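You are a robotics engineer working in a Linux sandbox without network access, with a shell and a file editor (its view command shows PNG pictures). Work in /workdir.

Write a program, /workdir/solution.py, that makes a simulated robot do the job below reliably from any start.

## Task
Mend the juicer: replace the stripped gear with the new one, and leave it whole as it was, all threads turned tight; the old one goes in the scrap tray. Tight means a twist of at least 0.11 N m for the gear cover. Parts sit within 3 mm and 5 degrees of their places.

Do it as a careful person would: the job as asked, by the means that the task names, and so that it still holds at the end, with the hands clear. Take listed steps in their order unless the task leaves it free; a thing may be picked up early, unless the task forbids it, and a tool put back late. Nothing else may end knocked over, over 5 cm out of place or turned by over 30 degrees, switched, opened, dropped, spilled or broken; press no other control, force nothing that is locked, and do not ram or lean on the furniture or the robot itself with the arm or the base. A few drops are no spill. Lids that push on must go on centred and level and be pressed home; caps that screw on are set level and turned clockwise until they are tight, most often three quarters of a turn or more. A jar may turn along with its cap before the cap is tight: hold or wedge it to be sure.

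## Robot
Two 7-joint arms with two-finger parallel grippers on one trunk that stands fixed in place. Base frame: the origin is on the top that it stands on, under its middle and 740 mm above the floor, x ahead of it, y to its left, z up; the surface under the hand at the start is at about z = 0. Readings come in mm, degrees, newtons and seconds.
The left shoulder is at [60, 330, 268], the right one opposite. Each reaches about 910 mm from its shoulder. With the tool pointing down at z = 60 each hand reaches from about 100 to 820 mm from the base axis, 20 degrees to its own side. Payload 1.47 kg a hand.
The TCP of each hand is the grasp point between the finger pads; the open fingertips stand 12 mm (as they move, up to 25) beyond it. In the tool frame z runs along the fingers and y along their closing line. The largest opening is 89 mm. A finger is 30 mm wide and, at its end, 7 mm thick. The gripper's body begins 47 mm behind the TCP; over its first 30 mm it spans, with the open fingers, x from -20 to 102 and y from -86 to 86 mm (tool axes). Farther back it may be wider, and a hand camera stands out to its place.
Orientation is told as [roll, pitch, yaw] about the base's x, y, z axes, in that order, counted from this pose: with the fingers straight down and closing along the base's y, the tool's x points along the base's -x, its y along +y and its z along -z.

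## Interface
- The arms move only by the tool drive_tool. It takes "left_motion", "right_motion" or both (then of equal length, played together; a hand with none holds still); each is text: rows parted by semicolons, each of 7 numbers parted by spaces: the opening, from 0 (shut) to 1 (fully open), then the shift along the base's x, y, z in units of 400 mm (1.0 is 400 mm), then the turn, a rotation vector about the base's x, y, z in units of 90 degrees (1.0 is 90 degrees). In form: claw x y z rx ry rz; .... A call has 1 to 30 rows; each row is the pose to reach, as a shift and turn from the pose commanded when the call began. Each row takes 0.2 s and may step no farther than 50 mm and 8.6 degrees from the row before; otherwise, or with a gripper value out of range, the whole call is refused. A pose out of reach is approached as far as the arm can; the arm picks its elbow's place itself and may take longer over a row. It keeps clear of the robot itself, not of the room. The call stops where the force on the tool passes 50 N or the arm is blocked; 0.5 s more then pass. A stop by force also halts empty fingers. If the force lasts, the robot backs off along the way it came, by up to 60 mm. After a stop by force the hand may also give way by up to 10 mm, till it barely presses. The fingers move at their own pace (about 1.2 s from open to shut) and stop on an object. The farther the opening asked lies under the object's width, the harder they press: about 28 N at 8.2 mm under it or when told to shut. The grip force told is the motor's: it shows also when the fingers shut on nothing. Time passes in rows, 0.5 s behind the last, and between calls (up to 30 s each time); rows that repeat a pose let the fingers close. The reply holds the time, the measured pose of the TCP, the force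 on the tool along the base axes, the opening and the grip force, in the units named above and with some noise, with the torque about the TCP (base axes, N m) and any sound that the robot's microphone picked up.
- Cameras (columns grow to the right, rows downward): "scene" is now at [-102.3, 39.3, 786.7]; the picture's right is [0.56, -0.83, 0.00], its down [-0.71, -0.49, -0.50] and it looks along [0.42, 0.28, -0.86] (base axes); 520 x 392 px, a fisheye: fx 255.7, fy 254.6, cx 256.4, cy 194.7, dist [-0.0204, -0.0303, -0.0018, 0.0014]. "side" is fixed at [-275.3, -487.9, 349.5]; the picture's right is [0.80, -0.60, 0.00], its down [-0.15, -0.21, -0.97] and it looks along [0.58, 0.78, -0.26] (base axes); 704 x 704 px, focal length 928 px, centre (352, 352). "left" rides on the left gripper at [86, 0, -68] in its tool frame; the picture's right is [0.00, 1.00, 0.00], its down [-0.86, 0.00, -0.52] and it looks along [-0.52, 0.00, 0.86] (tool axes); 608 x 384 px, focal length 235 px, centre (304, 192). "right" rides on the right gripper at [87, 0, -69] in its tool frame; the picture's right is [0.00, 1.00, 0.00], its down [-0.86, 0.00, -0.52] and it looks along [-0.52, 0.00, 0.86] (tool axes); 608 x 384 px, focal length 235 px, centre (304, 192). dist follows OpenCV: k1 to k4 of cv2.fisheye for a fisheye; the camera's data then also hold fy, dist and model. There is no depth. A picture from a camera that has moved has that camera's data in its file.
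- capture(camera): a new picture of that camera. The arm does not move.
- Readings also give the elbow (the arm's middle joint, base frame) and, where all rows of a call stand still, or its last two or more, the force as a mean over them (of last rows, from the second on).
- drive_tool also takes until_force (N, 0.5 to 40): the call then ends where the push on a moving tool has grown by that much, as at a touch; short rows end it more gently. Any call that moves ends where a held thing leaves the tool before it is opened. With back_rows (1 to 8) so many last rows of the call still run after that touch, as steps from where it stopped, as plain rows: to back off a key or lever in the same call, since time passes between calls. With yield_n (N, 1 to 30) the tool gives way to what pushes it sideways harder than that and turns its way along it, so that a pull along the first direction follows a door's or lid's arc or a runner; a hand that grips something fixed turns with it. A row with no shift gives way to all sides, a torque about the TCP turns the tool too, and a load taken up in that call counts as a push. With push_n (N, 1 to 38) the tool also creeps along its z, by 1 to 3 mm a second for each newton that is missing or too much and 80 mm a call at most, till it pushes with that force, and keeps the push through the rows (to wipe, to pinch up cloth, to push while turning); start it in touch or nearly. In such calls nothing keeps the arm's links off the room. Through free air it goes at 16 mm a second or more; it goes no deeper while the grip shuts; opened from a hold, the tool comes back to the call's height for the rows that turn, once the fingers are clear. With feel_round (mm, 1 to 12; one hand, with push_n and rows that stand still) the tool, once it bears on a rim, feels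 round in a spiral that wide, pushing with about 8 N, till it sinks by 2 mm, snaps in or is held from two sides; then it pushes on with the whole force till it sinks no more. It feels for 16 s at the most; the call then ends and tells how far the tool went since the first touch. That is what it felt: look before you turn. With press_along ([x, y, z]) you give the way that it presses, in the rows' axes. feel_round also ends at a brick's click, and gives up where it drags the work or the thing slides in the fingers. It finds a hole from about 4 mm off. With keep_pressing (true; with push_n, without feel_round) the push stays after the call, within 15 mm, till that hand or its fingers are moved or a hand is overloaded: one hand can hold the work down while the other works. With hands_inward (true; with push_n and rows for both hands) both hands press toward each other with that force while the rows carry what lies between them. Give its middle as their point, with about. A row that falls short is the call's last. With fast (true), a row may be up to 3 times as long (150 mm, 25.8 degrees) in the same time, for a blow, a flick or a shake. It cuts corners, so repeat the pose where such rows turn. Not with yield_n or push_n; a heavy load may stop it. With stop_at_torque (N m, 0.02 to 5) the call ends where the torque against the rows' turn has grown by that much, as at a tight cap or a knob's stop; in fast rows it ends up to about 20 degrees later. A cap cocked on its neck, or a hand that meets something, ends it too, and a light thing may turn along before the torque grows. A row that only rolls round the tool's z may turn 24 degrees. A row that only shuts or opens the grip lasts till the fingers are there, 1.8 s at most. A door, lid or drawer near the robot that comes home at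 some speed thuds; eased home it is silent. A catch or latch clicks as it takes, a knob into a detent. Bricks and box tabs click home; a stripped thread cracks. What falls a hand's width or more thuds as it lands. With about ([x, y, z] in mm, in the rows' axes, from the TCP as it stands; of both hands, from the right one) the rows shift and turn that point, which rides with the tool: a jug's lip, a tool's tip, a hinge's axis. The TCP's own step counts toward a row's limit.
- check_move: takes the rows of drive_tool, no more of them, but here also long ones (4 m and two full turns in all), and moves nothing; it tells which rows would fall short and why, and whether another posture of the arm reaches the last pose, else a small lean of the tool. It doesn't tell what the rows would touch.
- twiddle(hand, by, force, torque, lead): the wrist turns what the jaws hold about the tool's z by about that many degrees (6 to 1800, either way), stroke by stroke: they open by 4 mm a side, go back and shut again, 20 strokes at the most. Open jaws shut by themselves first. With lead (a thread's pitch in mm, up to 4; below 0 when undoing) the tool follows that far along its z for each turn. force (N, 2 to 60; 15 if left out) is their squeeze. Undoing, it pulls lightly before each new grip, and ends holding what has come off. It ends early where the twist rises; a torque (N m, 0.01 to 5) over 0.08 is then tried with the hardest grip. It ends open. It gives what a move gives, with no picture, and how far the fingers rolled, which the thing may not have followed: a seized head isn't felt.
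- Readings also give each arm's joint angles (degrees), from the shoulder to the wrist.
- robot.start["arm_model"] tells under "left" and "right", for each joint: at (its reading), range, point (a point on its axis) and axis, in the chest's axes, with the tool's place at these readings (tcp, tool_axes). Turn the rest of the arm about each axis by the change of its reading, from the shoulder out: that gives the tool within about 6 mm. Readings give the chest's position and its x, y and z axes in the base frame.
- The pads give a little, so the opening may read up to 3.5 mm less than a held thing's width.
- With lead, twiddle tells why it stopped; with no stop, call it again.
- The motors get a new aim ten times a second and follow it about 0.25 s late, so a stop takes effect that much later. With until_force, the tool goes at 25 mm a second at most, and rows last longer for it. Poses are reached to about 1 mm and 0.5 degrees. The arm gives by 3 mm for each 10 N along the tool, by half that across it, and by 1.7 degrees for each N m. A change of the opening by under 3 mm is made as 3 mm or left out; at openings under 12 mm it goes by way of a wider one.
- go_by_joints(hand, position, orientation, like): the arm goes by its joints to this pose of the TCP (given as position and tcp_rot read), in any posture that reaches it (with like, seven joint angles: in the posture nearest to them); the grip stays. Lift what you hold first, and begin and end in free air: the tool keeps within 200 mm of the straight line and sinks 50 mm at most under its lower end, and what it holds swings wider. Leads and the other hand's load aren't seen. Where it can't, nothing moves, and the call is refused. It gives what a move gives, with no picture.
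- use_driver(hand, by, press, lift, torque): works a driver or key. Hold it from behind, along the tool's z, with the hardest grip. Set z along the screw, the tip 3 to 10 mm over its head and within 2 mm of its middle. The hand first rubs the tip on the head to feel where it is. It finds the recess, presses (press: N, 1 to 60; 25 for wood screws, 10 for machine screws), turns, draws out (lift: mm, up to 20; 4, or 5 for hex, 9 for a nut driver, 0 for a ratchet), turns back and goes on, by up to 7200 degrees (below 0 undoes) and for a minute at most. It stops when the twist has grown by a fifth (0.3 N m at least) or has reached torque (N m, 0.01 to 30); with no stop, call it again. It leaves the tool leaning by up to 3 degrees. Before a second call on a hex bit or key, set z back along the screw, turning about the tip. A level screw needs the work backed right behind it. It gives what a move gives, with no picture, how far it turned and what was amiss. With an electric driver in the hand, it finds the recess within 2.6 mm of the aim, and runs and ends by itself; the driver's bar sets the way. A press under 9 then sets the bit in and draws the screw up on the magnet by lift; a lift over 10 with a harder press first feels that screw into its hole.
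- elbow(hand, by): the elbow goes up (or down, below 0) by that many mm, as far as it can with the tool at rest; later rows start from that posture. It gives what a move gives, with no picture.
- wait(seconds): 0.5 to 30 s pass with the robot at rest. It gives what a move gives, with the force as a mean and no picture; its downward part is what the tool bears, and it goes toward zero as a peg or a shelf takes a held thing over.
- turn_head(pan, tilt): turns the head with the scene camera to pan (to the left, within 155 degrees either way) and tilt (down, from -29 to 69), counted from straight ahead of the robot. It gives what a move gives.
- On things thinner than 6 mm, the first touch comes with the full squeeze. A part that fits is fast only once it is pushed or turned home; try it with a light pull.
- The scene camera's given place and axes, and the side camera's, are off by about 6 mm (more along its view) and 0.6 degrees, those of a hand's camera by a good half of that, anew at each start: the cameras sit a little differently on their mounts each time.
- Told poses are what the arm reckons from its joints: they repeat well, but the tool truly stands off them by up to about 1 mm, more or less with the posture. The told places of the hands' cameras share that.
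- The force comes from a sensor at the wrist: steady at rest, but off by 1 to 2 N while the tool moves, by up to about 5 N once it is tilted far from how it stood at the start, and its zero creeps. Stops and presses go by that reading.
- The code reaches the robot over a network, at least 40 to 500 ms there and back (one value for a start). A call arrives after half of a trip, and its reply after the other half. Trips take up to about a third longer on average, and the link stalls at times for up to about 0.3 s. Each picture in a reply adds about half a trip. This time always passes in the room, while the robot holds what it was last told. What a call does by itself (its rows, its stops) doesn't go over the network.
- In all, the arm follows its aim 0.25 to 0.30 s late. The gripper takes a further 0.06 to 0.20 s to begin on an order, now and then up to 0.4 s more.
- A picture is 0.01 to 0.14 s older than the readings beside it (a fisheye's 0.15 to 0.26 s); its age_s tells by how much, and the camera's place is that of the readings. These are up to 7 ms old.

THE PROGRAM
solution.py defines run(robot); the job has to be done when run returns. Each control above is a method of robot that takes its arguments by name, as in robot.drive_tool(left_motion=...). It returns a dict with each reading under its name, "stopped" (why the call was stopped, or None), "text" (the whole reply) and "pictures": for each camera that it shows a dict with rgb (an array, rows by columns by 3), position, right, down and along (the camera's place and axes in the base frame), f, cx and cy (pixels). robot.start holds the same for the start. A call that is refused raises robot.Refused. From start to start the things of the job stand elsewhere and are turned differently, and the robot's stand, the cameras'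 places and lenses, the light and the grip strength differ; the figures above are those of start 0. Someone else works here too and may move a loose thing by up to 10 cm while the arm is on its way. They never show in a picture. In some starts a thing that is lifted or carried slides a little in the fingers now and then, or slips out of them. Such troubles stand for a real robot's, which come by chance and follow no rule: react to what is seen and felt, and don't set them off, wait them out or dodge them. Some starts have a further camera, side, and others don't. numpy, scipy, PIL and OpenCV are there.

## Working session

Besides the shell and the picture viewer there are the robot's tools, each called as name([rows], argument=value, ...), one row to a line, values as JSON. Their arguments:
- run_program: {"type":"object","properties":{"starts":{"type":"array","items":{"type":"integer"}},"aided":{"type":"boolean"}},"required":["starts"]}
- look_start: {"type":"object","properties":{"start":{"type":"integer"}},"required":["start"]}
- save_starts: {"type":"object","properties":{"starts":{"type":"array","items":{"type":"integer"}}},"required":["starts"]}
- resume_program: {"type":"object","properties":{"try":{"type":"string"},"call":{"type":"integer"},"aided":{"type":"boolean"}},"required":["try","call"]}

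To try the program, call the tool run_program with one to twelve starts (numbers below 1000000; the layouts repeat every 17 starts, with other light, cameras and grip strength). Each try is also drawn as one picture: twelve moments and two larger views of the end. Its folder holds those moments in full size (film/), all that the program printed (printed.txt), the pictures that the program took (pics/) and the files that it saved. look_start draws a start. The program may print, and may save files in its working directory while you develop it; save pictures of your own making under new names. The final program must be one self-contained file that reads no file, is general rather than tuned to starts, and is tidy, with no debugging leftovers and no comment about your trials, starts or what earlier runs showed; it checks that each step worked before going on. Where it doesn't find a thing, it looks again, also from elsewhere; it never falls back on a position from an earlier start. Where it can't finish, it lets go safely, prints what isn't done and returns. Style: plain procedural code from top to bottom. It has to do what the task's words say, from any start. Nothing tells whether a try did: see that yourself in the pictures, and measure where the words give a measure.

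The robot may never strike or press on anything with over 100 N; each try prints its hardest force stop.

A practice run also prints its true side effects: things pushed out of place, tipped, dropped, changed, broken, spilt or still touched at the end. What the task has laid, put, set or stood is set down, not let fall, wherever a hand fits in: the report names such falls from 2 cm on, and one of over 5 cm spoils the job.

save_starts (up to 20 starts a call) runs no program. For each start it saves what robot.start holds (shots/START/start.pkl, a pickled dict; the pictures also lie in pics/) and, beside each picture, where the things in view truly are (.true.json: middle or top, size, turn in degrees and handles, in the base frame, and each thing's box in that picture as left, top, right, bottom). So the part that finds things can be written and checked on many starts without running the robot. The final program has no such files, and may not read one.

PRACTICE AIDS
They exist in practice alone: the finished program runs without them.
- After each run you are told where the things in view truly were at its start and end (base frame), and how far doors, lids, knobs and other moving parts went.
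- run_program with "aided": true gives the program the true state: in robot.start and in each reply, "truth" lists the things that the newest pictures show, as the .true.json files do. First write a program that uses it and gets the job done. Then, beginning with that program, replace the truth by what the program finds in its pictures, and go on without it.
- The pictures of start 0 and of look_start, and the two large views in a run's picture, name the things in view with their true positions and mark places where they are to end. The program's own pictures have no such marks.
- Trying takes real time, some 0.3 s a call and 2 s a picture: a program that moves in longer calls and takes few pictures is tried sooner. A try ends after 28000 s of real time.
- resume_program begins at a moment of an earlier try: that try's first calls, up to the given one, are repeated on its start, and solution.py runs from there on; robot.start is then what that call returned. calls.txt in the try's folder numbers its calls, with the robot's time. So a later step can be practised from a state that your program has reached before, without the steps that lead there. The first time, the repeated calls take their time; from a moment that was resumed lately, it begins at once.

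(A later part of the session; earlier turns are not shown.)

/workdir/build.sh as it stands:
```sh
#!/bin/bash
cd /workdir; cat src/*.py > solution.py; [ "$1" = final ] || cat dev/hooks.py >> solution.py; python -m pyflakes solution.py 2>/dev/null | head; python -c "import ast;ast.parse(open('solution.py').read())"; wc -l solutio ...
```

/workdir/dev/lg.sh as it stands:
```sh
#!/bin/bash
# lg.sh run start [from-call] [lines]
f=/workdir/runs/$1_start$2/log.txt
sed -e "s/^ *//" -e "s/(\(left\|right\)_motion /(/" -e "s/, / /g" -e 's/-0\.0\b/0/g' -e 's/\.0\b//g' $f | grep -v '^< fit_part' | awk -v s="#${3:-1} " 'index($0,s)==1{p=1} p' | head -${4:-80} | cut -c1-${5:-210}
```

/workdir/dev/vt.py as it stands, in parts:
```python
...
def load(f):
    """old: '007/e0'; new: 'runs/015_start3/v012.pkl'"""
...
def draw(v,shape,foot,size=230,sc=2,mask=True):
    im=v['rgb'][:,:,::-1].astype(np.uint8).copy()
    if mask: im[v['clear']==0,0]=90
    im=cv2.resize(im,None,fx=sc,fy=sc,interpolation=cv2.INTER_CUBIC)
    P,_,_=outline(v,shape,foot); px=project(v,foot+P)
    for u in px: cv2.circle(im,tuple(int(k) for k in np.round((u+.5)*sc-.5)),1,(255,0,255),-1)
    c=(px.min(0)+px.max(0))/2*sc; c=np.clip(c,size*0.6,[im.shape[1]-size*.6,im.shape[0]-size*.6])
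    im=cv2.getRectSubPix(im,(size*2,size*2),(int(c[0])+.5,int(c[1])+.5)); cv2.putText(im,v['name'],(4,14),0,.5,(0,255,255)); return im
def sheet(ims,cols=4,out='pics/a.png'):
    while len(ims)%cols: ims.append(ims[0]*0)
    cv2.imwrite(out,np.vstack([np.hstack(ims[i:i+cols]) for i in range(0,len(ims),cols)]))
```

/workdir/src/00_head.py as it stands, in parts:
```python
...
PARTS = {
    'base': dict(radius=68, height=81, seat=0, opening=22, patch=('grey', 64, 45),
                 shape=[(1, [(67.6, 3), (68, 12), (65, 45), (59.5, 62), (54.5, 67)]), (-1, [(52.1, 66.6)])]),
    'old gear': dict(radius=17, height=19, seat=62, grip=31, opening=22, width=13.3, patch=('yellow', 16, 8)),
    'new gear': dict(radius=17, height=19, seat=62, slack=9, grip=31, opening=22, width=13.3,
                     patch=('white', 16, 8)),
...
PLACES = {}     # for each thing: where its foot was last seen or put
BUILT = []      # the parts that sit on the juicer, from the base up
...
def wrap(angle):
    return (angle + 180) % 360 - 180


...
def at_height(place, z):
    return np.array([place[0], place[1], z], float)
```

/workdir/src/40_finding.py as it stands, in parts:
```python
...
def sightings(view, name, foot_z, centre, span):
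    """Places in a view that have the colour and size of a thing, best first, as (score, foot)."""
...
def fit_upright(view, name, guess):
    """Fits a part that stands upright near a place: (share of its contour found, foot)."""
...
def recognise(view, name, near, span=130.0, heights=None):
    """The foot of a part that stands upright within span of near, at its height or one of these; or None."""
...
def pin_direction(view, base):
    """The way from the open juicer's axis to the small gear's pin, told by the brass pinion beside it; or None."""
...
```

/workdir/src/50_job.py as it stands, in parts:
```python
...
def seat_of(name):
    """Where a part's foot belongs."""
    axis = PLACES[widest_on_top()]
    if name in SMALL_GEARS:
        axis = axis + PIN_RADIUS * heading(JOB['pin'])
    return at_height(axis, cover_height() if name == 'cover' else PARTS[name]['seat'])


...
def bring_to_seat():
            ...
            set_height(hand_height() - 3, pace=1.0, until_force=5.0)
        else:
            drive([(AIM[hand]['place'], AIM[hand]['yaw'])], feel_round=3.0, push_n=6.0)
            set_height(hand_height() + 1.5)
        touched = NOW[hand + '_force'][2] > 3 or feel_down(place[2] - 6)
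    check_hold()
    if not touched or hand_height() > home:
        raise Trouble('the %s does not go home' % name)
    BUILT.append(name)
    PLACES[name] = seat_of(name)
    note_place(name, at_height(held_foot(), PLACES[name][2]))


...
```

```bash
cd /workdir && python - <<'E'
f='/workdir/src/50_job.py'
s=open(f).read()
s=s.replace("""    BUILT.append(name)
    PLACES[name] = seat_of(name)
""","""    PLACES[name] = seat_of(name)
    BUILT.append(name)
""")
open(f,'w').write(s)
E
cat > dev/t5.py <<'E'
exec(open('dev/vt.py').read())
out={}
for f in sorted(glob.glob('runs/016_start*/v*.pkl')):
    d=pickle.load(open(f,'rb')); st=d['stack']
    if st and st[-1].startswith('look_at_seat') and st[0]!='put_on cone':
        v=load(f); b=recognise(v,'base',d['places']['base']); p=pin_direction(v,b)
        out.setdefault(v['name'].split('/')[0],['%.1f/%d'%(d['pin'],v['truth']['juicer base']['yaw'])]).append('None' if p is None else '%.1f'%wrap(p-d['pin']))
for k in out: print(k,*out[k])
E
python dev/t5.py; ./build.sh
```

```text
016s0 -115.1/-115 -0.6
016s1 -60.4/-60 0.0 0.8 -0.4
016s10 -86.3/-86 0.0 3.3 3.0
016s11 -89.9/-90 -0.4 -0.0 0.8
016s2 -133.4/-134 -0.6 -0.4 0.3
016s3 -93.2/-93 -0.4 0.1 0.6
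016s4 -97.6/-97 -0.1 0.3 1.4
016s5 78.1/77 -1.1 -1.0 -0.7
016s7 -111.9/-111 -0.5 -0.0 0.6
016s8 -65.4/-65 -0.1 -0.2 None
016s9 -153.5/-154 -1.2 -0.6 -0.0
1464 solution.py
```

run_program(starts=[0,6,12,13,14,15,16,19,20,21,22,23], aided=true)

```text
start 0: the program ran to its end; ended at 386 s after 252 calls; force stops 0; side effects: none; picture: runs/019_start0/film.png
truly, at the start (base frame, mm): juicer base middle [310.0, 192.0, 40.0], turned -115.0 degrees; new gear middle [165.0, 159.0, 10.0], turned -47.0 degrees; juice jug middle [306.0, 182.0, 115.0], turned -115.0 degrees; strainer middle [310.0, 192.0, 147.0], turned -115.0 degrees; juicing cone middle [310.0, 192.0, 165.0], turned -115.0 degrees; gear cover middle [310.0, 192.0, 87.0], turned -115.0 degrees; press scrap top [185.0, -50.0, 4.0], turned -90.0 degrees; juicer leaflet middle [464.0, 534.0, 133.0], turned -85.0 degrees; scrap tray middle [185.0, -50.0, 13.0], turned -90.0 degrees; ring gear middle [220.0, -200.0, 29.0], turned -90.0 degrees
truly, at the end (base frame, mm): juicer base middle [310.0, 192.0, 40.0], turned -115.0 degrees; new gear middle [296.0, 161.0, 72.0], turned 28.0 degrees; juice jug middle [306.0, 182.0, 115.0], turned -116.0 degrees; strainer middle [311.0, 192.0, 147.0], turned -116.0 degrees; juicing cone middle [310.0, 192.0, 165.0], turned -115.0 degrees; gear cover middle [310.0, 192.0, 87.0], turned -70.0 degrees; stripped gear middle [183.0, -47.0, 13.0], turned -115.0 degrees; press scrap top [185.0, -50.0, 4.0], turned -90.0 degrees; scrap tray middle [185.0, -50.0, 13.0], turned -90.0 degrees; juicer leaflet middle [464.0, 534.0, 133.0], turned -85.0 degrees
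Done; the cover took a twist of 0.19 N m.
end 252 calls 39 pics 627 s real; cpu 9

start 6: the program ran to its end; ended at 445 s after 278 calls; force stops 0; side effects: none; picture: runs/019_start6/film.png
truly, at the start (base frame, mm): juicer base middle [310.0, -61.0, 40.0], turned 74.0 degrees; new gear middle [332.0, -243.0, 10.0], turned 148.0 degrees; juice jug middle [313.0, -51.0, 115.0], turned 74.0 degrees; strainer middle [310.0, -61.0, 147.0], turned 74.0 degrees; juicing cone middle [310.0, -61.0, 165.0], turned 74.0 degrees; gear cover middle [310.0, -61.0, 87.0], turned 74.0 degrees; press scrap top [165.0, 46.0, 4.0], turned -142.0 degrees; scrap tray middle [165.0, 46.0, 13.0], turned -142.0 degrees; juicer leaflet middle [255.0, -572.0, 133.0], turned 135.0 degrees
truly, at the end (base frame, mm): juicer base middle [311.0, -61.0, 40.0], turned 73.0 degrees; new gear middle [321.0, -29.0, 72.0], turned 87.0 degrees; juice jug middle [315.0, -51.0, 115.0], turned 74.0 degrees; strainer middle [312.0, -61.0, 147.0], turned 74.0 degrees; juicing cone middle [311.0, -61.0, 165.0], turned 73.0 degrees; gear cover middle [311.0, -61.0, 87.0], turned -73.0 degrees; stripped gear middle [163.0, 48.0, 13.0], turned -166.0 degrees; press scrap top [165.0, 46.0, 4.0], turned -142.0 degrees; scrap tray middle [165.0, 46.0, 13.0], turned -142.0 degrees; ring gear middle [-14.0, 127.0, 29.0], turned 135.0 degrees
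t405 #249 !! move cone base/bring_to_seat/look_at_seat 0.00 222.00 the hand was stopped on its way: stopped in row 4 (left hand): the held thing left the tool; the commanded pos
Done; the cover took a twist of 0.19 N m.
end 278 calls 43 pics 714 s real; cpu 11

start 12: the program ran to its end; ended at 415 s after 259 calls; force stops 0; side effects: none; picture: runs/019_start12/film.png
truly, at the start (base frame, mm): juicer base middle [347.0, 184.0, 40.0], turned -108.0 degrees; new gear middle [95.0, -49.0, 10.0], turned -167.0 degrees; juice jug middle [344.0, 174.0, 115.0], turned -108.0 degrees; strainer middle [347.0, 184.0, 147.0], turned -108.0 degrees; juicing cone middle [347.0, 184.0, 165.0], turned -108.0 degrees; gear cover middle [347.0, 184.0, 87.0], turned -108.0 degrees; press scrap top [206.0, 39.0, 4.0], turned 111.0 degrees; scrap tray middle [206.0, 39.0, 13.0], turned 111.0 degrees
truly, at the end (base frame, mm): juicer base middle [347.0, 184.0, 40.0], turned -108.0 degrees; new gear middle [337.0, 152.0, 72.0], turned -76.0 degrees; juice jug middle [345.0, 174.0, 115.0], turned -108.0 degrees; strainer middle [348.0, 185.0, 147.0], turned -108.0 degrees; juicing cone middle [346.0, 184.0, 165.0], turned -106.0 degrees; gear cover middle [347.0, 184.0, 87.0], turned -61.0 degrees; stripped gear middle [204.0, 41.0, 14.0], turned -167.0 degrees; press scrap top [206.0, 39.0, 4.0], turned 111.0 degrees; scrap tray middle [206.0, 39.0, 13.0], turned 111.0 degrees; juicer leaflet middle [659.0, 142.0, 133.0], turned -141.0 degrees
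Done; the cover took a twist of 0.20 N m.
end 259 calls 39 pics 663 s real; cpu 10

start 13: the program ran to its end; ended at 443 s after 279 calls; force stops 0; side effects: none; picture: runs/019_start13/film.png
truly, at the start (base frame, mm): juicer base middle [328.0, -125.0, 40.0], turned 90.0 degrees; new gear middle [139.0, -89.0, 10.0], turned 149.0 degrees; juice jug middle [328.0, -114.0, 115.0], turned 90.0 degrees; strainer middle [328.0, -125.0, 147.0], turned 90.0 degrees; juicing cone middle [328.0, -125.0, 165.0], turned 90.0 degrees; gear cover middle [328.0, -125.0, 87.0], turned 90.0 degrees; press scrap top [159.0, 52.0, 4.0], turned -144.0 degrees; juicer leaflet middle [314.0, -588.0, 133.0], turned 147.0 degrees
truly, at the end (base frame, mm): juicer base middle [327.0, -124.0, 40.0], turned 88.0 degrees; new gear middle [328.0, -90.0, 72.0], turned 115.0 degrees; juice jug middle [326.0, -112.0, 115.0], turned 93.0 degrees; strainer middle [327.0, -124.0, 147.0], turned 93.0 degrees; juicing cone middle [326.0, -124.0, 165.0], turned 90.0 degrees; gear cover middle [327.0, -124.0, 87.0], turned -61.0 degrees; stripped gear middle [157.0, 48.0, 14.0], turned 93.0 degrees; press scrap top [159.0, 52.0, 4.0], turned -144.0 degrees; scrap tray middle [159.0, 52.0, 13.0], turned -144.0 degrees
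t64 #41 !! move jug table/lift the jug left the fingers
t82 #58 !! recover jug/check_part jug/examine jug the jug is not where it was
Done; the cover took a twist of 0.19 N m.
end 279 calls 50 pics 744 s real; cpu 13

start 14: the program ran to its end; ended at 433 s after 247 calls; force stops 0; side effects: none; picture: runs/019_start14/film.png
truly, at the start (base frame, mm): juicer base middle [406.0, -54.0, 40.0], turned 138.0 degrees; new gear middle [135.0, 82.0, 10.0], turned 21.0 degrees; juice jug middle [398.0, -46.0, 115.0], turned 138.0 degrees; strainer middle [406.0, -54.0, 147.0], turned 138.0 degrees; juicing cone middle [406.0, -54.0, 165.0], turned 138.0 degrees; gear cover middle [406.0, -54.0, 87.0], turned 138.0 degrees; press scrap top [127.0, -57.0, 4.0], turned 132.0 degrees; juicer leaflet middle [369.0, -486.0, 133.0], turned 137.0 degrees
truly, at the end (base frame, mm): juicer base middle [405.0, -52.0, 40.0], turned 138.0 degrees; new gear middle [380.0, -29.0, 72.0], turned -88.0 degrees; juice jug middle [398.0, -45.0, 115.0], turned 138.0 degrees; strainer middle [406.0, -53.0, 147.0], turned 138.0 degrees; juicing cone middle [406.0, -52.0, 165.0], turned 152.0 degrees; gear cover middle [405.0, -52.0, 87.0], turned 4.0 degrees; stripped gear middle [129.0, -56.0, 14.0], turned 153.0 degrees; press scrap top [127.0, -57.0, 4.0], turned 132.0 degrees; scrap tray middle [127.0, -57.0, 13.0], turned 132.0 degrees
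Done; the cover took a twist of 0.19 N m.
end 247 calls 39 pics 696 s real; cpu 10

start 15: the program ran to its end; ended at 437 s after 281 calls; force stops 0; side effects: none; picture: runs/019_start15/film.png
truly, at the start (base frame, mm): juicer base middle [193.0, 58.0, 40.0], turned -52.0 degrees; new gear middle [109.0, -83.0, 10.0], turned -84.0 degrees; drive gear middle [193.0, 58.0, 122.0], turned -52.0 degrees; juice jug middle [199.0, 49.0, 115.0], turned -52.0 degrees; strainer middle [193.0, 58.0, 147.0], turned -52.0 degrees; juicing cone middle [193.0, 58.0, 165.0], turned -52.0 degrees; gear cover middle [193.0, 58.0, 87.0], turned -52.0 degrees; press scrap top [192.0, -216.0, 4.0], turned 104.0 degrees; juicer leaflet middle [573.0, 262.0, 133.0], turned -88.0 degrees; scrap tray middle [192.0, -216.0, 13.0], turned 104.0 degrees
truly, at the end (base frame, mm): juicer base middle [193.0, 58.0, 40.0], turned -52.0 degrees; new gear middle [214.0, 31.0, 72.0], turned 110.0 degrees; drive gear middle [193.0, 58.0, 122.0], turned -22.0 degrees; juice jug middle [200.0, 50.0, 115.0], turned -52.0 degrees; strainer middle [193.0, 58.0, 147.0], turned -52.0 degrees; juicing cone middle [193.0, 58.0, 165.0], turned -35.0 degrees; gear cover middle [193.0, 58.0, 87.0], turned 11.0 degrees; stripped gear middle [191.0, -213.0, 14.0], turned -53.0 degrees; press scrap top [192.0, -216.0, 4.0], turned 104.0 degrees; scrap tray middle [192.0, -216.0, 13.0], turned 104.0 degrees
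Done; the cover took a twist of 0.19 N m.
end 281 calls 45 pics 680 s real; cpu 11

start 16: the program ran to its end; ended at 441 s after 262 calls; force stops 0; side effects: none; picture: runs/019_start16/film.png
truly, at the start (base frame, mm): juicer base middle [133.0, 186.0, 40.0], turned -30.0 degrees; new gear middle [271.0, -18.0, 10.0], turned -83.0 degrees; juice jug middle [142.0, 181.0, 115.0], turned -30.0 degrees; strainer middle [133.0, 186.0, 147.0], turned -30.0 degrees; juicing cone middle [133.0, 186.0, 165.0], turned -30.0 degrees; gear cover middle [133.0, 186.0, 87.0], turned -30.0 degrees; press scrap top [342.0, 130.0, 4.0], turned -73.0 degrees; scrap tray middle [342.0, 130.0, 13.0], turned -73.0 degrees; nylon planet gear middle [467.0, 424.0, 19.0], turned 45.0 degrees; steel planet gear middle [502.0, 460.0, 19.0], turned 45.0 degrees; planet carrier middle [421.0, 371.0, 23.0], turned 45.0 degrees; nylon planet gear middle [502.0, 389.0, 19.0], turned 45.0 degrees; steel planet gear middle [537.0, 424.0, 19.0], turned 45.0 degrees; gear board middle [474.0, 361.0, 12.0], turned 135.0 degrees; drill leaflet middle [411.0, 749.0, 133.0], turned 45.0 degrees; drill nose middle [651.0, 509.0, 67.0], turned 45.0 degrees
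truly, at the end (base frame, mm): juicer base middle [133.0, 186.0, 40.0], turned -30.0 degrees; new gear middle [162.0, 169.0, 72.0], turned -83.0 degrees; juice jug middle [143.0, 181.0, 115.0], turned -30.0 degrees; strainer middle [133.0, 186.0, 147.0], turned -30.0 degrees; juicing cone middle [133.0, 187.0, 165.0], turned -30.0 degrees; gear cover middle [133.0, 186.0, 87.0], turned 19.0 degrees; stripped gear middle [342.0, 130.0, 14.0], turned -30.0 degrees; press scrap top [342.0, 130.0, 4.0], turned -73.0 degrees; scrap tray middle [342.0, 130.0, 13.0], turned -73.0 degrees; ring gear middle [410.0, 297.0, 29.0], turned 45.0 degrees; planet carrier middle [421.0, 371.0, 23.0], turned 45.0 degrees; wear plate middle [484.0, 308.0, 23.0], turned 45.0 degrees; juicer leaflet middle [-234.0, 13.0, 133.0], turned 50.0 degrees
Done; the cover took a twist of 0.17 N m.
end 262 calls 42 pics 687 s real; cpu 9

start 19: the program ran to its end; ended at 226 s after 143 calls; force stops 0; side effects: none; picture: runs/019_start19/film.png
truly, at the start (base frame, mm): juicer base middle [403.0, -263.0, 40.0], turned -134.0 degrees; new gear middle [151.0, -245.0, 10.0], turned 99.0 degrees; juice jug middle [396.0, -271.0, 115.0], turned -134.0 degrees; strainer middle [403.0, -263.0, 147.0], turned -134.0 degrees; juicing cone middle [403.0, -263.0, 165.0], turned -134.0 degrees; gear cover middle [403.0, -263.0, 87.0], turned -134.0 degrees; press scrap top [235.0, -400.0, 4.0], turned -90.0 degrees; ring gear middle [270.0, -550.0, 29.0], turned -90.0 degrees; scrap tray middle [235.0, -400.0, 13.0], turned -90.0 degrees; juicer leaflet middle [577.0, 110.0, 133.0], turned -106.0 degrees; planet carrier middle [315.0, -610.0, 23.0], turned -90.0 degrees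; wear plate middle [225.0, -610.0, 23.0], turned -90.0 degrees; gear board middle [270.0, -640.0, 12.0], turned 0.0 degrees; nylon planet gear middle [320.0, -680.0, 19.0], turned -90.0 degrees; nylon planet gear middle [270.0, -680.0, 19.0], turned -90.0 degrees; nylon planet gear middle [220.0, -680.0, 19.0], turned -90.0 degrees
truly, at the end (base frame, mm): juicer base middle [403.0, -263.0, 40.0], turned -134.0 degrees; new gear middle [151.0, -245.0, 10.0], turned 99.0 degrees; juice jug middle [396.0, -271.0, 115.0], turned -134.0 degrees; strainer middle [403.0, -263.0, 147.0], turned -134.0 degrees; juicing cone middle [403.0, -263.0, 165.0], turned -134.0 degrees; gear cover middle [403.0, -263.0, 87.0], turned -134.0 degrees; press scrap top [235.0, -400.0, 4.0], turned -90.0 degrees; scrap tray middle [235.0, -400.0, 13.0], turned -90.0 degrees; ring gear middle [270.0, -550.0, 29.0], turned -90.0 degrees; wear plate middle [225.0, -610.0, 23.0], turned -90.0 degrees
t65 #45 !! move new gear table/grip new gear the fingers did not come down round the new gear
t86 #57 !! move new gear table/grip new gear/examine new gear the hand was stopped on its way: out of reach
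t106 #69 !! move new gear table/grip new gear/examine new gear the hand was stopped on its way: out of reach
t125 #81 !! move new gear table/grip new gear/examine new gear the hand was stopped on its way: out of reach
t145 #93 !! move new gear table/grip new gear/examine new gear the hand was stopped on its way: out of reach
t164 #105 !! move new gear table/grip new gear/examine new gear the hand was stopped on its way: out of reach
t184 #117 !! move new gear table/grip new gear/examine new gear the hand was stopped on its way: out of reach
t203 #129 !! move new gear table/grip new gear/examine new gear the hand was stopped on its way: out of reach
t223 #141 !! move new gear table/grip new gear/examine new gear the hand was stopped on its way: out of reach
Not done: the hand was stopped on its way: out of reach
end 143 calls 41 pics 299 s real; cpu 8

start 20: the program ran to its end; ended at 439 s after 264 calls; force stops 0; side effects: none; picture: runs/019_start20/film.png
truly, at the start (base frame, mm): juicer base middle [241.0, 227.0, 40.0], turned -93.0 degrees; new gear middle [142.0, 119.0, 10.0], turned -168.0 degrees; juice jug middle [240.0, 216.0, 115.0], turned -93.0 degrees; strainer middle [241.0, 227.0, 147.0], turned -93.0 degrees; juicing cone middle [241.0, 227.0, 165.0], turned -93.0 degrees; gear cover middle [241.0, 227.0, 87.0], turned -93.0 degrees; press scrap top [185.0, -50.0, 4.0], turned -90.0 degrees; juicer leaflet middle [482.0, 534.0, 133.0], turned -87.0 degrees; scrap tray middle [185.0, -50.0, 13.0], turned -90.0 degrees; ring gear middle [220.0, -200.0, 29.0], turned -90.0 degrees
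truly, at the end (base frame, mm): juicer base middle [241.0, 227.0, 40.0], turned -93.0 degrees; new gear middle [239.0, 193.0, 72.0], turned -78.0 degrees; juice jug middle [240.0, 216.0, 115.0], turned -93.0 degrees; strainer middle [240.0, 228.0, 147.0], turned -93.0 degrees; juicing cone middle [241.0, 227.0, 165.0], turned -93.0 degrees; gear cover middle [241.0, 227.0, 87.0], turned -42.0 degrees; stripped gear middle [184.0, -47.0, 14.0], turned -93.0 degrees; press scrap top [185.0, -50.0, 4.0], turned -90.0 degrees; scrap tray middle [185.0, -50.0, 13.0], turned -90.0 degrees; juicer leaflet middle [482.0, 534.0, 133.0], turned -87.0 degrees
t150 #86 !! move cover table/put_aside/set_down the cover left the fingers
Done; the cover took a twist of 0.18 N m.
end 264 calls 41 pics 693 s real; cpu 9

start 21: the program ran to its end; ended at 388 s after 255 calls; force stops 0; side effects: none; picture: runs/019_start21/film.png
truly, at the start (base frame, mm): juicer base middle [311.0, 186.0, 40.0], turned -97.0 degrees; new gear middle [144.0, 164.0, 10.0], turned -107.0 degrees; juice jug middle [310.0, 175.0, 115.0], turned -97.0 degrees; strainer middle [311.0, 186.0, 147.0], turned -97.0 degrees; juicing cone middle [311.0, 186.0, 165.0], turned -97.0 degrees; gear cover middle [311.0, 186.0, 87.0], turned -97.0 degrees; press scrap top [185.0, -50.0, 4.0], turned -90.0 degrees; juicer leaflet middle [422.0, 544.0, 133.0], turned -85.0 degrees; scrap tray middle [185.0, -50.0, 13.0], turned -90.0 degrees; ring gear middle [220.0, -200.0, 29.0], turned -90.0 degrees
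truly, at the end (base frame, mm): juicer base middle [311.0, 186.0, 40.0], turned -97.0 degrees; new gear middle [307.0, 152.0, 72.0], turned 13.0 degrees; juice jug middle [310.0, 176.0, 115.0], turned -98.0 degrees; strainer middle [311.0, 186.0, 147.0], turned -98.0 degrees; juicing cone middle [312.0, 186.0, 165.0], turned -98.0 degrees; gear cover middle [311.0, 186.0, 87.0], turned -46.0 degrees; stripped gear middle [184.0, -48.0, 13.0], turned -142.0 degrees; press scrap top [185.0, -50.0, 4.0], turned -90.0 degrees; scrap tray middle [185.0, -50.0, 13.0], turned -90.0 degrees; juicer leaflet middle [422.0, 544.0, 133.0], turned -85.0 degrees
Done; the cover took a twist of 0.18 N m.
end 255 calls 39 pics 657 s real; cpu 11

start 22: the program ran to its end; ended at 270 s after 172 calls; force stops 0; side effects: none; picture: runs/019_start22/film.png
truly, at the start (base frame, mm): juicer base middle [335.0, -194.0, 40.0], turned 77.0 degrees; new gear middle [284.0, -51.0, 10.0], turned 12.0 degrees; juice jug middle [338.0, -184.0, 115.0], turned 77.0 degrees; strainer middle [335.0, -194.0, 147.0], turned 77.0 degrees; juicing cone middle [335.0, -194.0, 165.0], turned 77.0 degrees; gear cover middle [335.0, -194.0, 87.0], turned 77.0 degrees; press scrap top [148.0, -77.0, 4.0], turned -136.0 degrees; juicer leaflet middle [246.0, -584.0, 133.0], turned 124.0 degrees; scrap tray middle [148.0, -77.0, 13.0], turned -136.0 degrees
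truly, at the end (base frame, mm): juicer base middle [335.0, -194.0, 40.0], turned 77.0 degrees; new gear middle [284.0, -51.0, 10.0], turned 12.0 degrees; drive gear middle [185.0, -215.0, 52.0], turned 74.0 degrees; juice jug middle [377.0, 65.0, 26.0], turned 106.0 degrees; strainer middle [380.0, 54.0, 58.0], turned 106.0 degrees; juicing cone middle [425.0, -66.0, 26.0], turned 76.0 degrees; gear cover middle [229.0, 58.0, 25.0], turned -82.0 degrees; stripped gear middle [343.0, -161.0, 72.0], turned 77.0 degrees; press scrap top [148.0, -77.0, 4.0], turned -136.0 degrees; scrap tray middle [148.0, -77.0, 13.0], turned -136.0 degrees
t158 #81 !! move cover table/put_aside/set_down the hand was stopped on its way: stopped in row 14 (left hand): the held thing left the tool; the commanded po
t206 #114 !! move old gear tray/grip old gear the open base is not made out
t214 #122 !! move old gear tray/grip old gear the open base is not made out
t223 #130 !! move old gear tray/grip old gear the open base is not made out
t232 #138 !! move old gear tray/grip old gear the open base is not made out
t240 #146 !! move old gear tray/grip old gear the open base is not made out
t248 #154 !! move old gear tray/grip old gear the open base is not made out
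t257 #162 !! move old gear tray/grip old gear the open base is not made out
t265 #170 !! move old gear tray/grip old gear the open base is not made out
Not done: the open base is not made out
end 172 calls 38 pics 465 s real; cpu 12

start 23: the program ran to its end; ended at 162 s after 134 calls; force stops 0; side effects: none; picture: runs/019_start23/film.png
truly, at the start (base frame, mm): juicer base middle [310.0, -61.0, 40.0], turned 74.0 degrees; new gear middle [332.0, -243.0, 10.0], turned 148.0 degrees; juice jug middle [313.0, -51.0, 115.0], turned 74.0 degrees; strainer middle [310.0, -61.0, 147.0], turned 74.0 degrees; juicing cone middle [310.0, -61.0, 165.0], turned 74.0 degrees; gear cover middle [310.0, -61.0, 87.0], turned 74.0 degrees; press scrap top [165.0, 46.0, 4.0], turned -142.0 degrees; scrap tray middle [165.0, 46.0, 13.0], turned -142.0 degrees; juicer leaflet middle [255.0, -572.0, 133.0], turned 135.0 degrees
truly, at the end (base frame, mm): juicer base middle [310.0, -61.0, 40.0], turned 74.0 degrees; new gear middle [332.0, -243.0, 10.0], turned 148.0 degrees; juice jug middle [313.0, -50.0, 115.0], turned 74.0 degrees; strainer middle [310.0, -61.0, 147.0], turned 74.0 degrees; juicing cone middle [201.0, -155.0, 26.0], turned 74.0 degrees; gear cover middle [310.0, -61.0, 87.0], turned 74.0 degrees; press scrap top [165.0, 46.0, 4.0], turned -142.0 degrees; nylon planet gear middle [-106.0, 219.0, 19.0], turned 135.0 degrees; wear plate middle [-25.0, 202.0, 23.0], turned 135.0 degrees; nylon planet gear middle [-71.0, 255.0, 19.0], turned 135.0 degrees; planet carrier middle [-88.0, 138.0, 23.0], turned 135.0 degrees; nylon planet gear middle [-141.0, 184.0, 19.0], turned 135.0 degrees; steel planet gear middle [-141.0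, 255.0, 19.0], turned 135.0 degrees; gear board middle [-78.0, 191.0, 12.0], turned -135.0 degrees; steel planet gear middle [-106.0, 290.0, 19.0], turned 135.0 degrees; ring gear middle [-14.0, 127.0, 29.0], turned 135.0 degrees
t64 #41 !! move jug table/lift the jug left the fingers
t91 #62 !! recover jug/check_part jug/examine jug the jug is not where it was
t101 #72 !! recover jug/check_part jug/examine jug the jug is not where it was
t110 #82 !! recover jug/check_part jug/examine jug the jug is not where it was
t120 #92 !! recover jug/check_part jug/examine jug the jug is not where it was
t130 #102 !! recover jug/check_part jug/examine jug the jug is not where it was
t140 #112 !! recover jug/check_part jug/examine jug the jug is not where it was
t149 #122 !! recover jug/check_part jug/examine jug the jug is not where it was
t159 #132 !! recover jug/check_part jug/examine jug the jug is not where it was
Not done: the jug is not where it was
end 134 calls 50 pics 306 s real; cpu 13
```

```bash
cd /workdir && dev/lg.sh 019 23 40 36 170; echo ....; dev/lg.sh 019 19 38 40 170
```

```text
#40 t61.7 drive ((2)) [333.2 20.1 134.3] [-0.1 -0.2 73.8] F [0.5 -0.1 0] M [0.03 0.05 0.03] w 10.9 J7 -56.7 
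> lift 
#41 t63.8 drive ((21) (until_force 9.00)) [333.5 20.3 172.8] [0.3 0.1 73.7] F [-0.1 0.2 -0.2] M [-0.01 0 -0.01] w 0 J7 -57 stopped in row 8 (left hand): the held thing le
H juice jug in tool [73.1 -0.4 57.9] tilt 0 footz 89
H strainer in tool [84.6 -0.4 25.9] tilt 0 footz 133
!! Trouble('the jug left the fingers')
> recover jug
> free_the_hand 
#42 t65.5 drive ((2)) [333.3 20.4 172.8] [0.3 0.1 73.7] F [0.1 -0.2 -0.2] M [0.03 0.01 0] w 35.9 J7 -57 
#43 t67.4 drive ((6)) [333.6 20.6 259.7] [0.3 0.1 73.7] F [0.2 -0.2 -0.3] M [0.03 0.03 -0.01] w 35.9 J7 -56.5 
> find_again jug [309.2 -62 0]
#44 t68.7 drive ((3)) [333.4 20 330.7] [0.2 0.2 73.7] F [0.1 -0.3 -0.1] M [0.05 0.02 0] w 35.9 J7 -56.5 
#45 capture v012
< recognise jug [309.2 -62 0] 220 = None 
#46 capture v013
> search jug 0
> look_round 
#47 t72.5 drive ((11)) [403.9 89.3 379.8] [0.2 -0.1 145.2] F [0.1 0 -0.3] M [0 0.02 0] w 35.9 J7 1.3 
#48 capture v014
#49 capture v015
< look_round  = ({..} {..}) 
> look_round 
#50 t75.5 drive ((8)) [458.6 295.5 380.5] [0.2 0 175] F [0.2 0 0.2] M [0.01 0.03 0] w 35.9 J7 5.3 
#51 t77.3 turn_ ((pan 45.00) (tilt 60.00)) [458.5 295 380.3] [0.2 0 174.9] F [0.2 -0.1 -0.2] M [0.01 0.03 0] w 35.9 J7 5.3 
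#52 capture v016
#53 capture v017
< look_round  = ({..} {..}) 
> look_round 
#54 t81.3 drive ((13)) [284.4 -60.2 380] [0 0 120.1] F [0.1 0.4 -0.1] M [-0.05 0.01 0.01] w 35.9 J7 -0.2 
#55 t83.6 turn_ ((pan -45.00) (tilt 60.00)) [284.8 -59.9 379.9] [0 0 120.1] F [0.2 0.2 -0.3] M [-0.02 0.03 0] w 35.9 J7 -0.2 
#56 capture v018
#57 capture v019
< look_round  = ({..} {..}) 
< search jug 0 = [-81.2 205.9 0] 
> check_part jug
> examine jug
....
#38 t58.6 drive ((8)) [151 -248 103.1] [0.2 0.3 -170.1] F [0.1 0.4 -0.1] M [-0.05 0.02 0] w 21.8 J7 103.1 
#39 capture v015
< calibrate [-0.4 1.3 0.7 -0.4 0 0.1]
> grip new gear
> examine new gear
#40 check_move left hand would fall short: row 1 (row 1: the arm would meet the robot's body; short by 2 mm and 27 degrees; no clear posture reaches the last pose from he
#41 check_move every row is in reach
#42 t61.7 drive ((5)) [151.4 -244.4 103.2] [0.3 -0.1 164.9] F [0 0.1 0.1] M [-0.01 0 0] w 21.8 J7 79.5 
#43 capture v016
< recognise new gear [151.5 -244.7 0] = [151.4 -244.4 0] err [0.4 0.6]
< examine new gear = {..} 
#44 t63.4 drive ((3)) [151.1 -244.8 55.4] [0.2 -0.2 164.9] F [0.1 0.2 0.7] M [-0.04 0.03 0.01] w 21.8 J7 81.1 left hand out of reach approached as far as the arm can: row
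#45 t64.6 drive ((14) (until_force 2.50)) [151 -244.7 55.4] [0.3 -0.1 164.9] F [0.1 0.2 0.4] M [-0.04 0.02 0] w 21.8 J7 81.2 left hand out of reach approached as far as t
!! Trouble('the fingers did not come down round the new gear')
> recover new gear
> free_the_hand 
#46 t66.7 drive ((2)) [151.4 -244.5 55.3] [0 0.1 164.9] F [-0.2 0.3 0.3] M [-0.04 -0.02 0.01] w 29.4 J7 102.9 
#47 t70.1 drive ((12)) [151.4 -244.6 260.1] [0 0.1 164.9] F [0 0.3 0.2] M [-0.04 0 0] w 29.4 J7 96.1 
> find_again new gear [151.4 -244.4 0]
#48 t71.4 drive ((3)) [150.9 -244.1 330.8] [0 0.1 164.9] F [-0.1 0.1 0] M [-0.01 0 0] w 29.4 J7 92.7 
#49 capture v017
< recognise new gear [151.4 -244.4 0] 220 = [151 -244.7 0] err [0 0.3]
> check_part new gear
> examine new gear
#50 check_move every row is in reach
#51 t74.6 drive ((8)) [150.6 -245.1 102.5] [-0.3 0.1 164.9] F [0 0.1 0.4] M [-0.01 0.01 0] w 21.8 J7 101.7 
#52 capture v018
< recognise new gear [151 -244.7 0] = [151.7 -244.7 0] err [0.7 0.3]
< examine new gear = {..} 
> examine jug
#53 check_move every row is in reach
#54 t81.1 drive ((19)) [402.9 -261.5 249.5] [-0.3 -0.2 44.9] F [-0.2 0.2 0] M [0 -0.03 0] w 35.5 J7 -69.2 
#55 capture v019
< recognise jug [403.1 -263 89] = [403.6 -262.9 89] err [0.6 0.1]
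< examine jug = {..} 
> move new gear table
> grip new gear
> examine new gear
#56 check_move every row is in reach
#57 t86.3 drive ((19)) [152.2 -244.6 118.8] [-0.1 -0.1 165] F [0.1 0.2 0.3] M [-0.03 0.02 -0.01] w 21.8 J7 73.7 left hand out of reach approached as far as the arm can: r
```

```bash
cd /workdir && dev/lg.sh 019 22 112 8 170; cat > dev/t5.py <<'E'
exec(open('dev/vt.py').read())
ims=[]
for f,n in [('019_start23/v011','jug'),('019_start23/v012','jug'),('019_start22/v022','base'),('019_start13/v011','jug')]:
    v=load('runs/'+f+'.pkl'); p=v['dev']['places'][n]; print(f,v['dev']['stack'][-1],fit_upright(v,n,p))
    if n=='jug': p=at_height(v['dev']['places']['base'],89); print(fit_upright(v,n,p), sightings(v,n,89,p,100)[:2], sightings(v,n,0,p,200)[:2])
    ims.append(draw(v,PARTS[n]['shape'],p))
sheet(ims)
E
python dev/t5.py
```

```text
#112 check_move every row is in reach
#113 t205.8 drive ((5)) [344 -160.9 165.3] [0 0 0] F [-0.1 0 -0.3] M [-0.01 0 0.01] w 21.7 J7 -124.8 
#114 capture v023
< recognise old gear [343.7 -160.6 62] = [343.5 -160.3 62] err [0.5 0.7]
< examine old gear = {..} 
< recognise base [376.4 -170.4 0] 20 = None 
!! Trouble('the open base is not made out')
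> recover old gear
019_start23/v011 over_handle  (np.float64(1.0), array([309.07090089, -62.05449302,  89.00027243]))
(np.float64(1.0), array([309.07090089, -62.05449302,  89.00027243])) [(np.float32(0.6533345), array([309.18510489, -61.81962157,  89.        ]))] [(np.float32(0.52056926), array([324.43510489,  -8.44462157,   0.        ]))]
019_start23/v012 find_again jug [309.2 -62.0 0.0] (np.float64(0.291005291005291), array([ 3.19316494e+02, -5.47371744e+01, -2.92910021e-05]))
(np.float64(1.0), array([308.48783929, -61.37351836,  89.00013468])) [(np.float32(0.487233), array([309.18510489, -61.81962157,  89.        ]))] [(np.float32(0.42373133), array([332.06010489, -23.69462157,   0.        ]))]
019_start22/v022 examine old gear (np.float64(0.9837837837837838), array([ 3.36121760e+02, -1.93534752e+02,  5.08654726e-04]))
019_start13/v011 over_handle  (np.float64(1.0), array([ 328.45249838, -124.57060721,   88.99900674]))
(np.float64(1.0), array([ 328.45249838, -124.57060721,   88.99900674])) [(np.float32(0.6039322), array([ 327.94566914, -124.80806782,   89.        ]))] [(np.float32(0.57248276), array([358.44566914, -79.05806782,   0.        ]))]
```

View /workdir/pics/a.png

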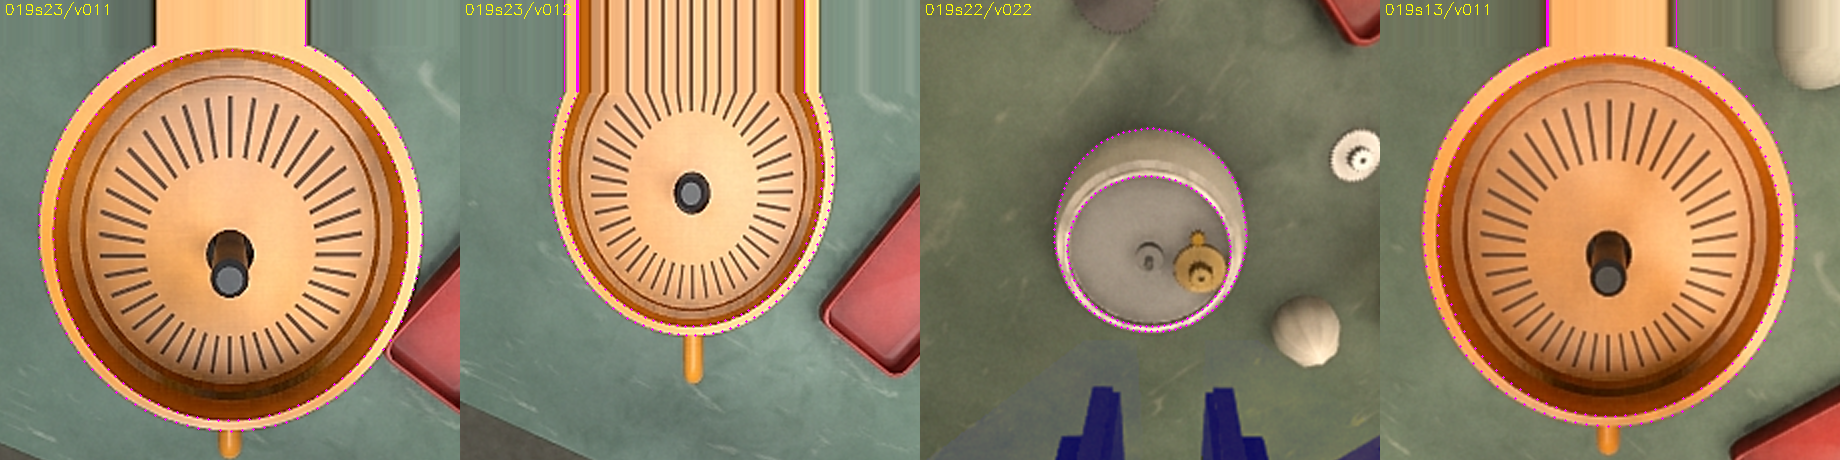

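```bash
cd /workdir && grep -h 'handle_direction' runs/019_start22/log.txt | sed 's/^ *//' | head -4; grep -h -E '^ *#(40|44|57) ' runs/019_start19/log.txt | sed 's/.*J7//' | cut -c1-420; grep -h -A12 '> grip new gear' runs/016_start2/log.txt | grep '#' | head -5 | cut -c1-130; python - <<'E'
import pickle,json
d=pickle.load(open('/workdir/runs/019_start19/v016.pkl','rb')); print({k:v for k,v in d['now'].items() if 'joint' in k or 'elbow' in k or 'head' in k})
import glob
for f in glob.glob('/workdir/shots/16/pics/*scene.true.json')+glob.glob('/workdir/shots/16/*scene*.true.json'):
    j=json.load(open(f)); j=j if isinstance(j,list) else j.get('things',j)
    print([(t['name'],t.get('size')) for t in j if 'nylon' in t['name']][:1])
E
cat > dev/t5.py <<'E'
exec(open('dev/vt.py').read())
v=load('runs/019_start22/v007.pkl'); p=v['dev']['places']['jug']
im=draw(v,PARTS['jug']['shape'],p,300,2); m=v['is']['orange'][...,None]*np.uint8([0,128,255]); v['rgb']=m[:,:,::-1].astype(np.float32)
im2=draw(v,PARTS['jug']['shape'],p,300,2)
im3=cv2.imread('runs/019_start19/film/'+sorted(__import__('os').listdir('runs/019_start19/film'))[3]); im3=cv2.resize(im3,(600,600))
sheet([im,im2,im3],3)
E
python dev/t5.py
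```

```text
< handle_direction [335.8 -193.8 89.0] = 162.73 
< handle_direction [336.0 -193.3 89.0] = 77.30 
< handle_direction [336.0 -194.0 89.0] = 76.65 
< handle_direction [380.6 55.2 -0.0] = None 
         #40 check_move left hand would fall short: row 1 (row 1: the arm would meet the robot's body; short by 2.0 mm and 27.0 degrees; no clear posture reaches the last pose from here; it does with the tool turned by [-15.
 81.1 left hand out of reach, approached as far as the arm can: row 2 (row 2: the arm would meet the robot's body; short by 6.0 mm and 0.0 degrees)
 73.7 left hand out of reach, approached as far as the arm can: row 18 (row 18: the arm would meet the robot's body; short by 15.0 mm and 0.0 degrees)
      #35 capture v014
   #36 t63.5 drive ((left_motion 4)) [151.8, -244.3, 50.1] [-0.1, 0.2, -140.2] F [0.2, -0.1, 0.1] M [0.01, 0.03, -0.01] w 22.2 J7 
   #37 t66.8 drive ((left_motion 11) (until_force 2.50)) [152.0, -244.7, 31.3] [-0.1, 0.2, -140.2] F [0.1, 0.2, 0.8] M [-0.01, 0.0
   #38 t68.7 drive ((left_motion 2)) [152.0, -244.7, 31.4] [-0.1, 0.2, -140.2] F [0.2, 0.0, 0.8] M [-0.02, 0.03, 0.0] w 13.3 J7 14
   #39 t70.2 drive ((left_motion 3)) [151.8, -244.5, 45.1] [-0.1, 0.2, -140.2] F [0.0, 0.0, -0.1] M [0.0, 0.01, -0.01] w 13.3 J7 1
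{'left_joint angles': [53.0, 33.3, 33.3, 98.5, -21.5, 54.5, 79.5], 'left_elbow': [156.0, 155.0, 488.9], 'right_joint angles': [-145.2, 3.9, 68.2, 52.0, 1.4, 127.9, -3.8], 'right_elbow': [55.0, -393.0, 558.9], 'head pan, tilt': [-40.4, 48.3]}
[('nylon planet gear', [16.0, 16.0, 10.0])]
```

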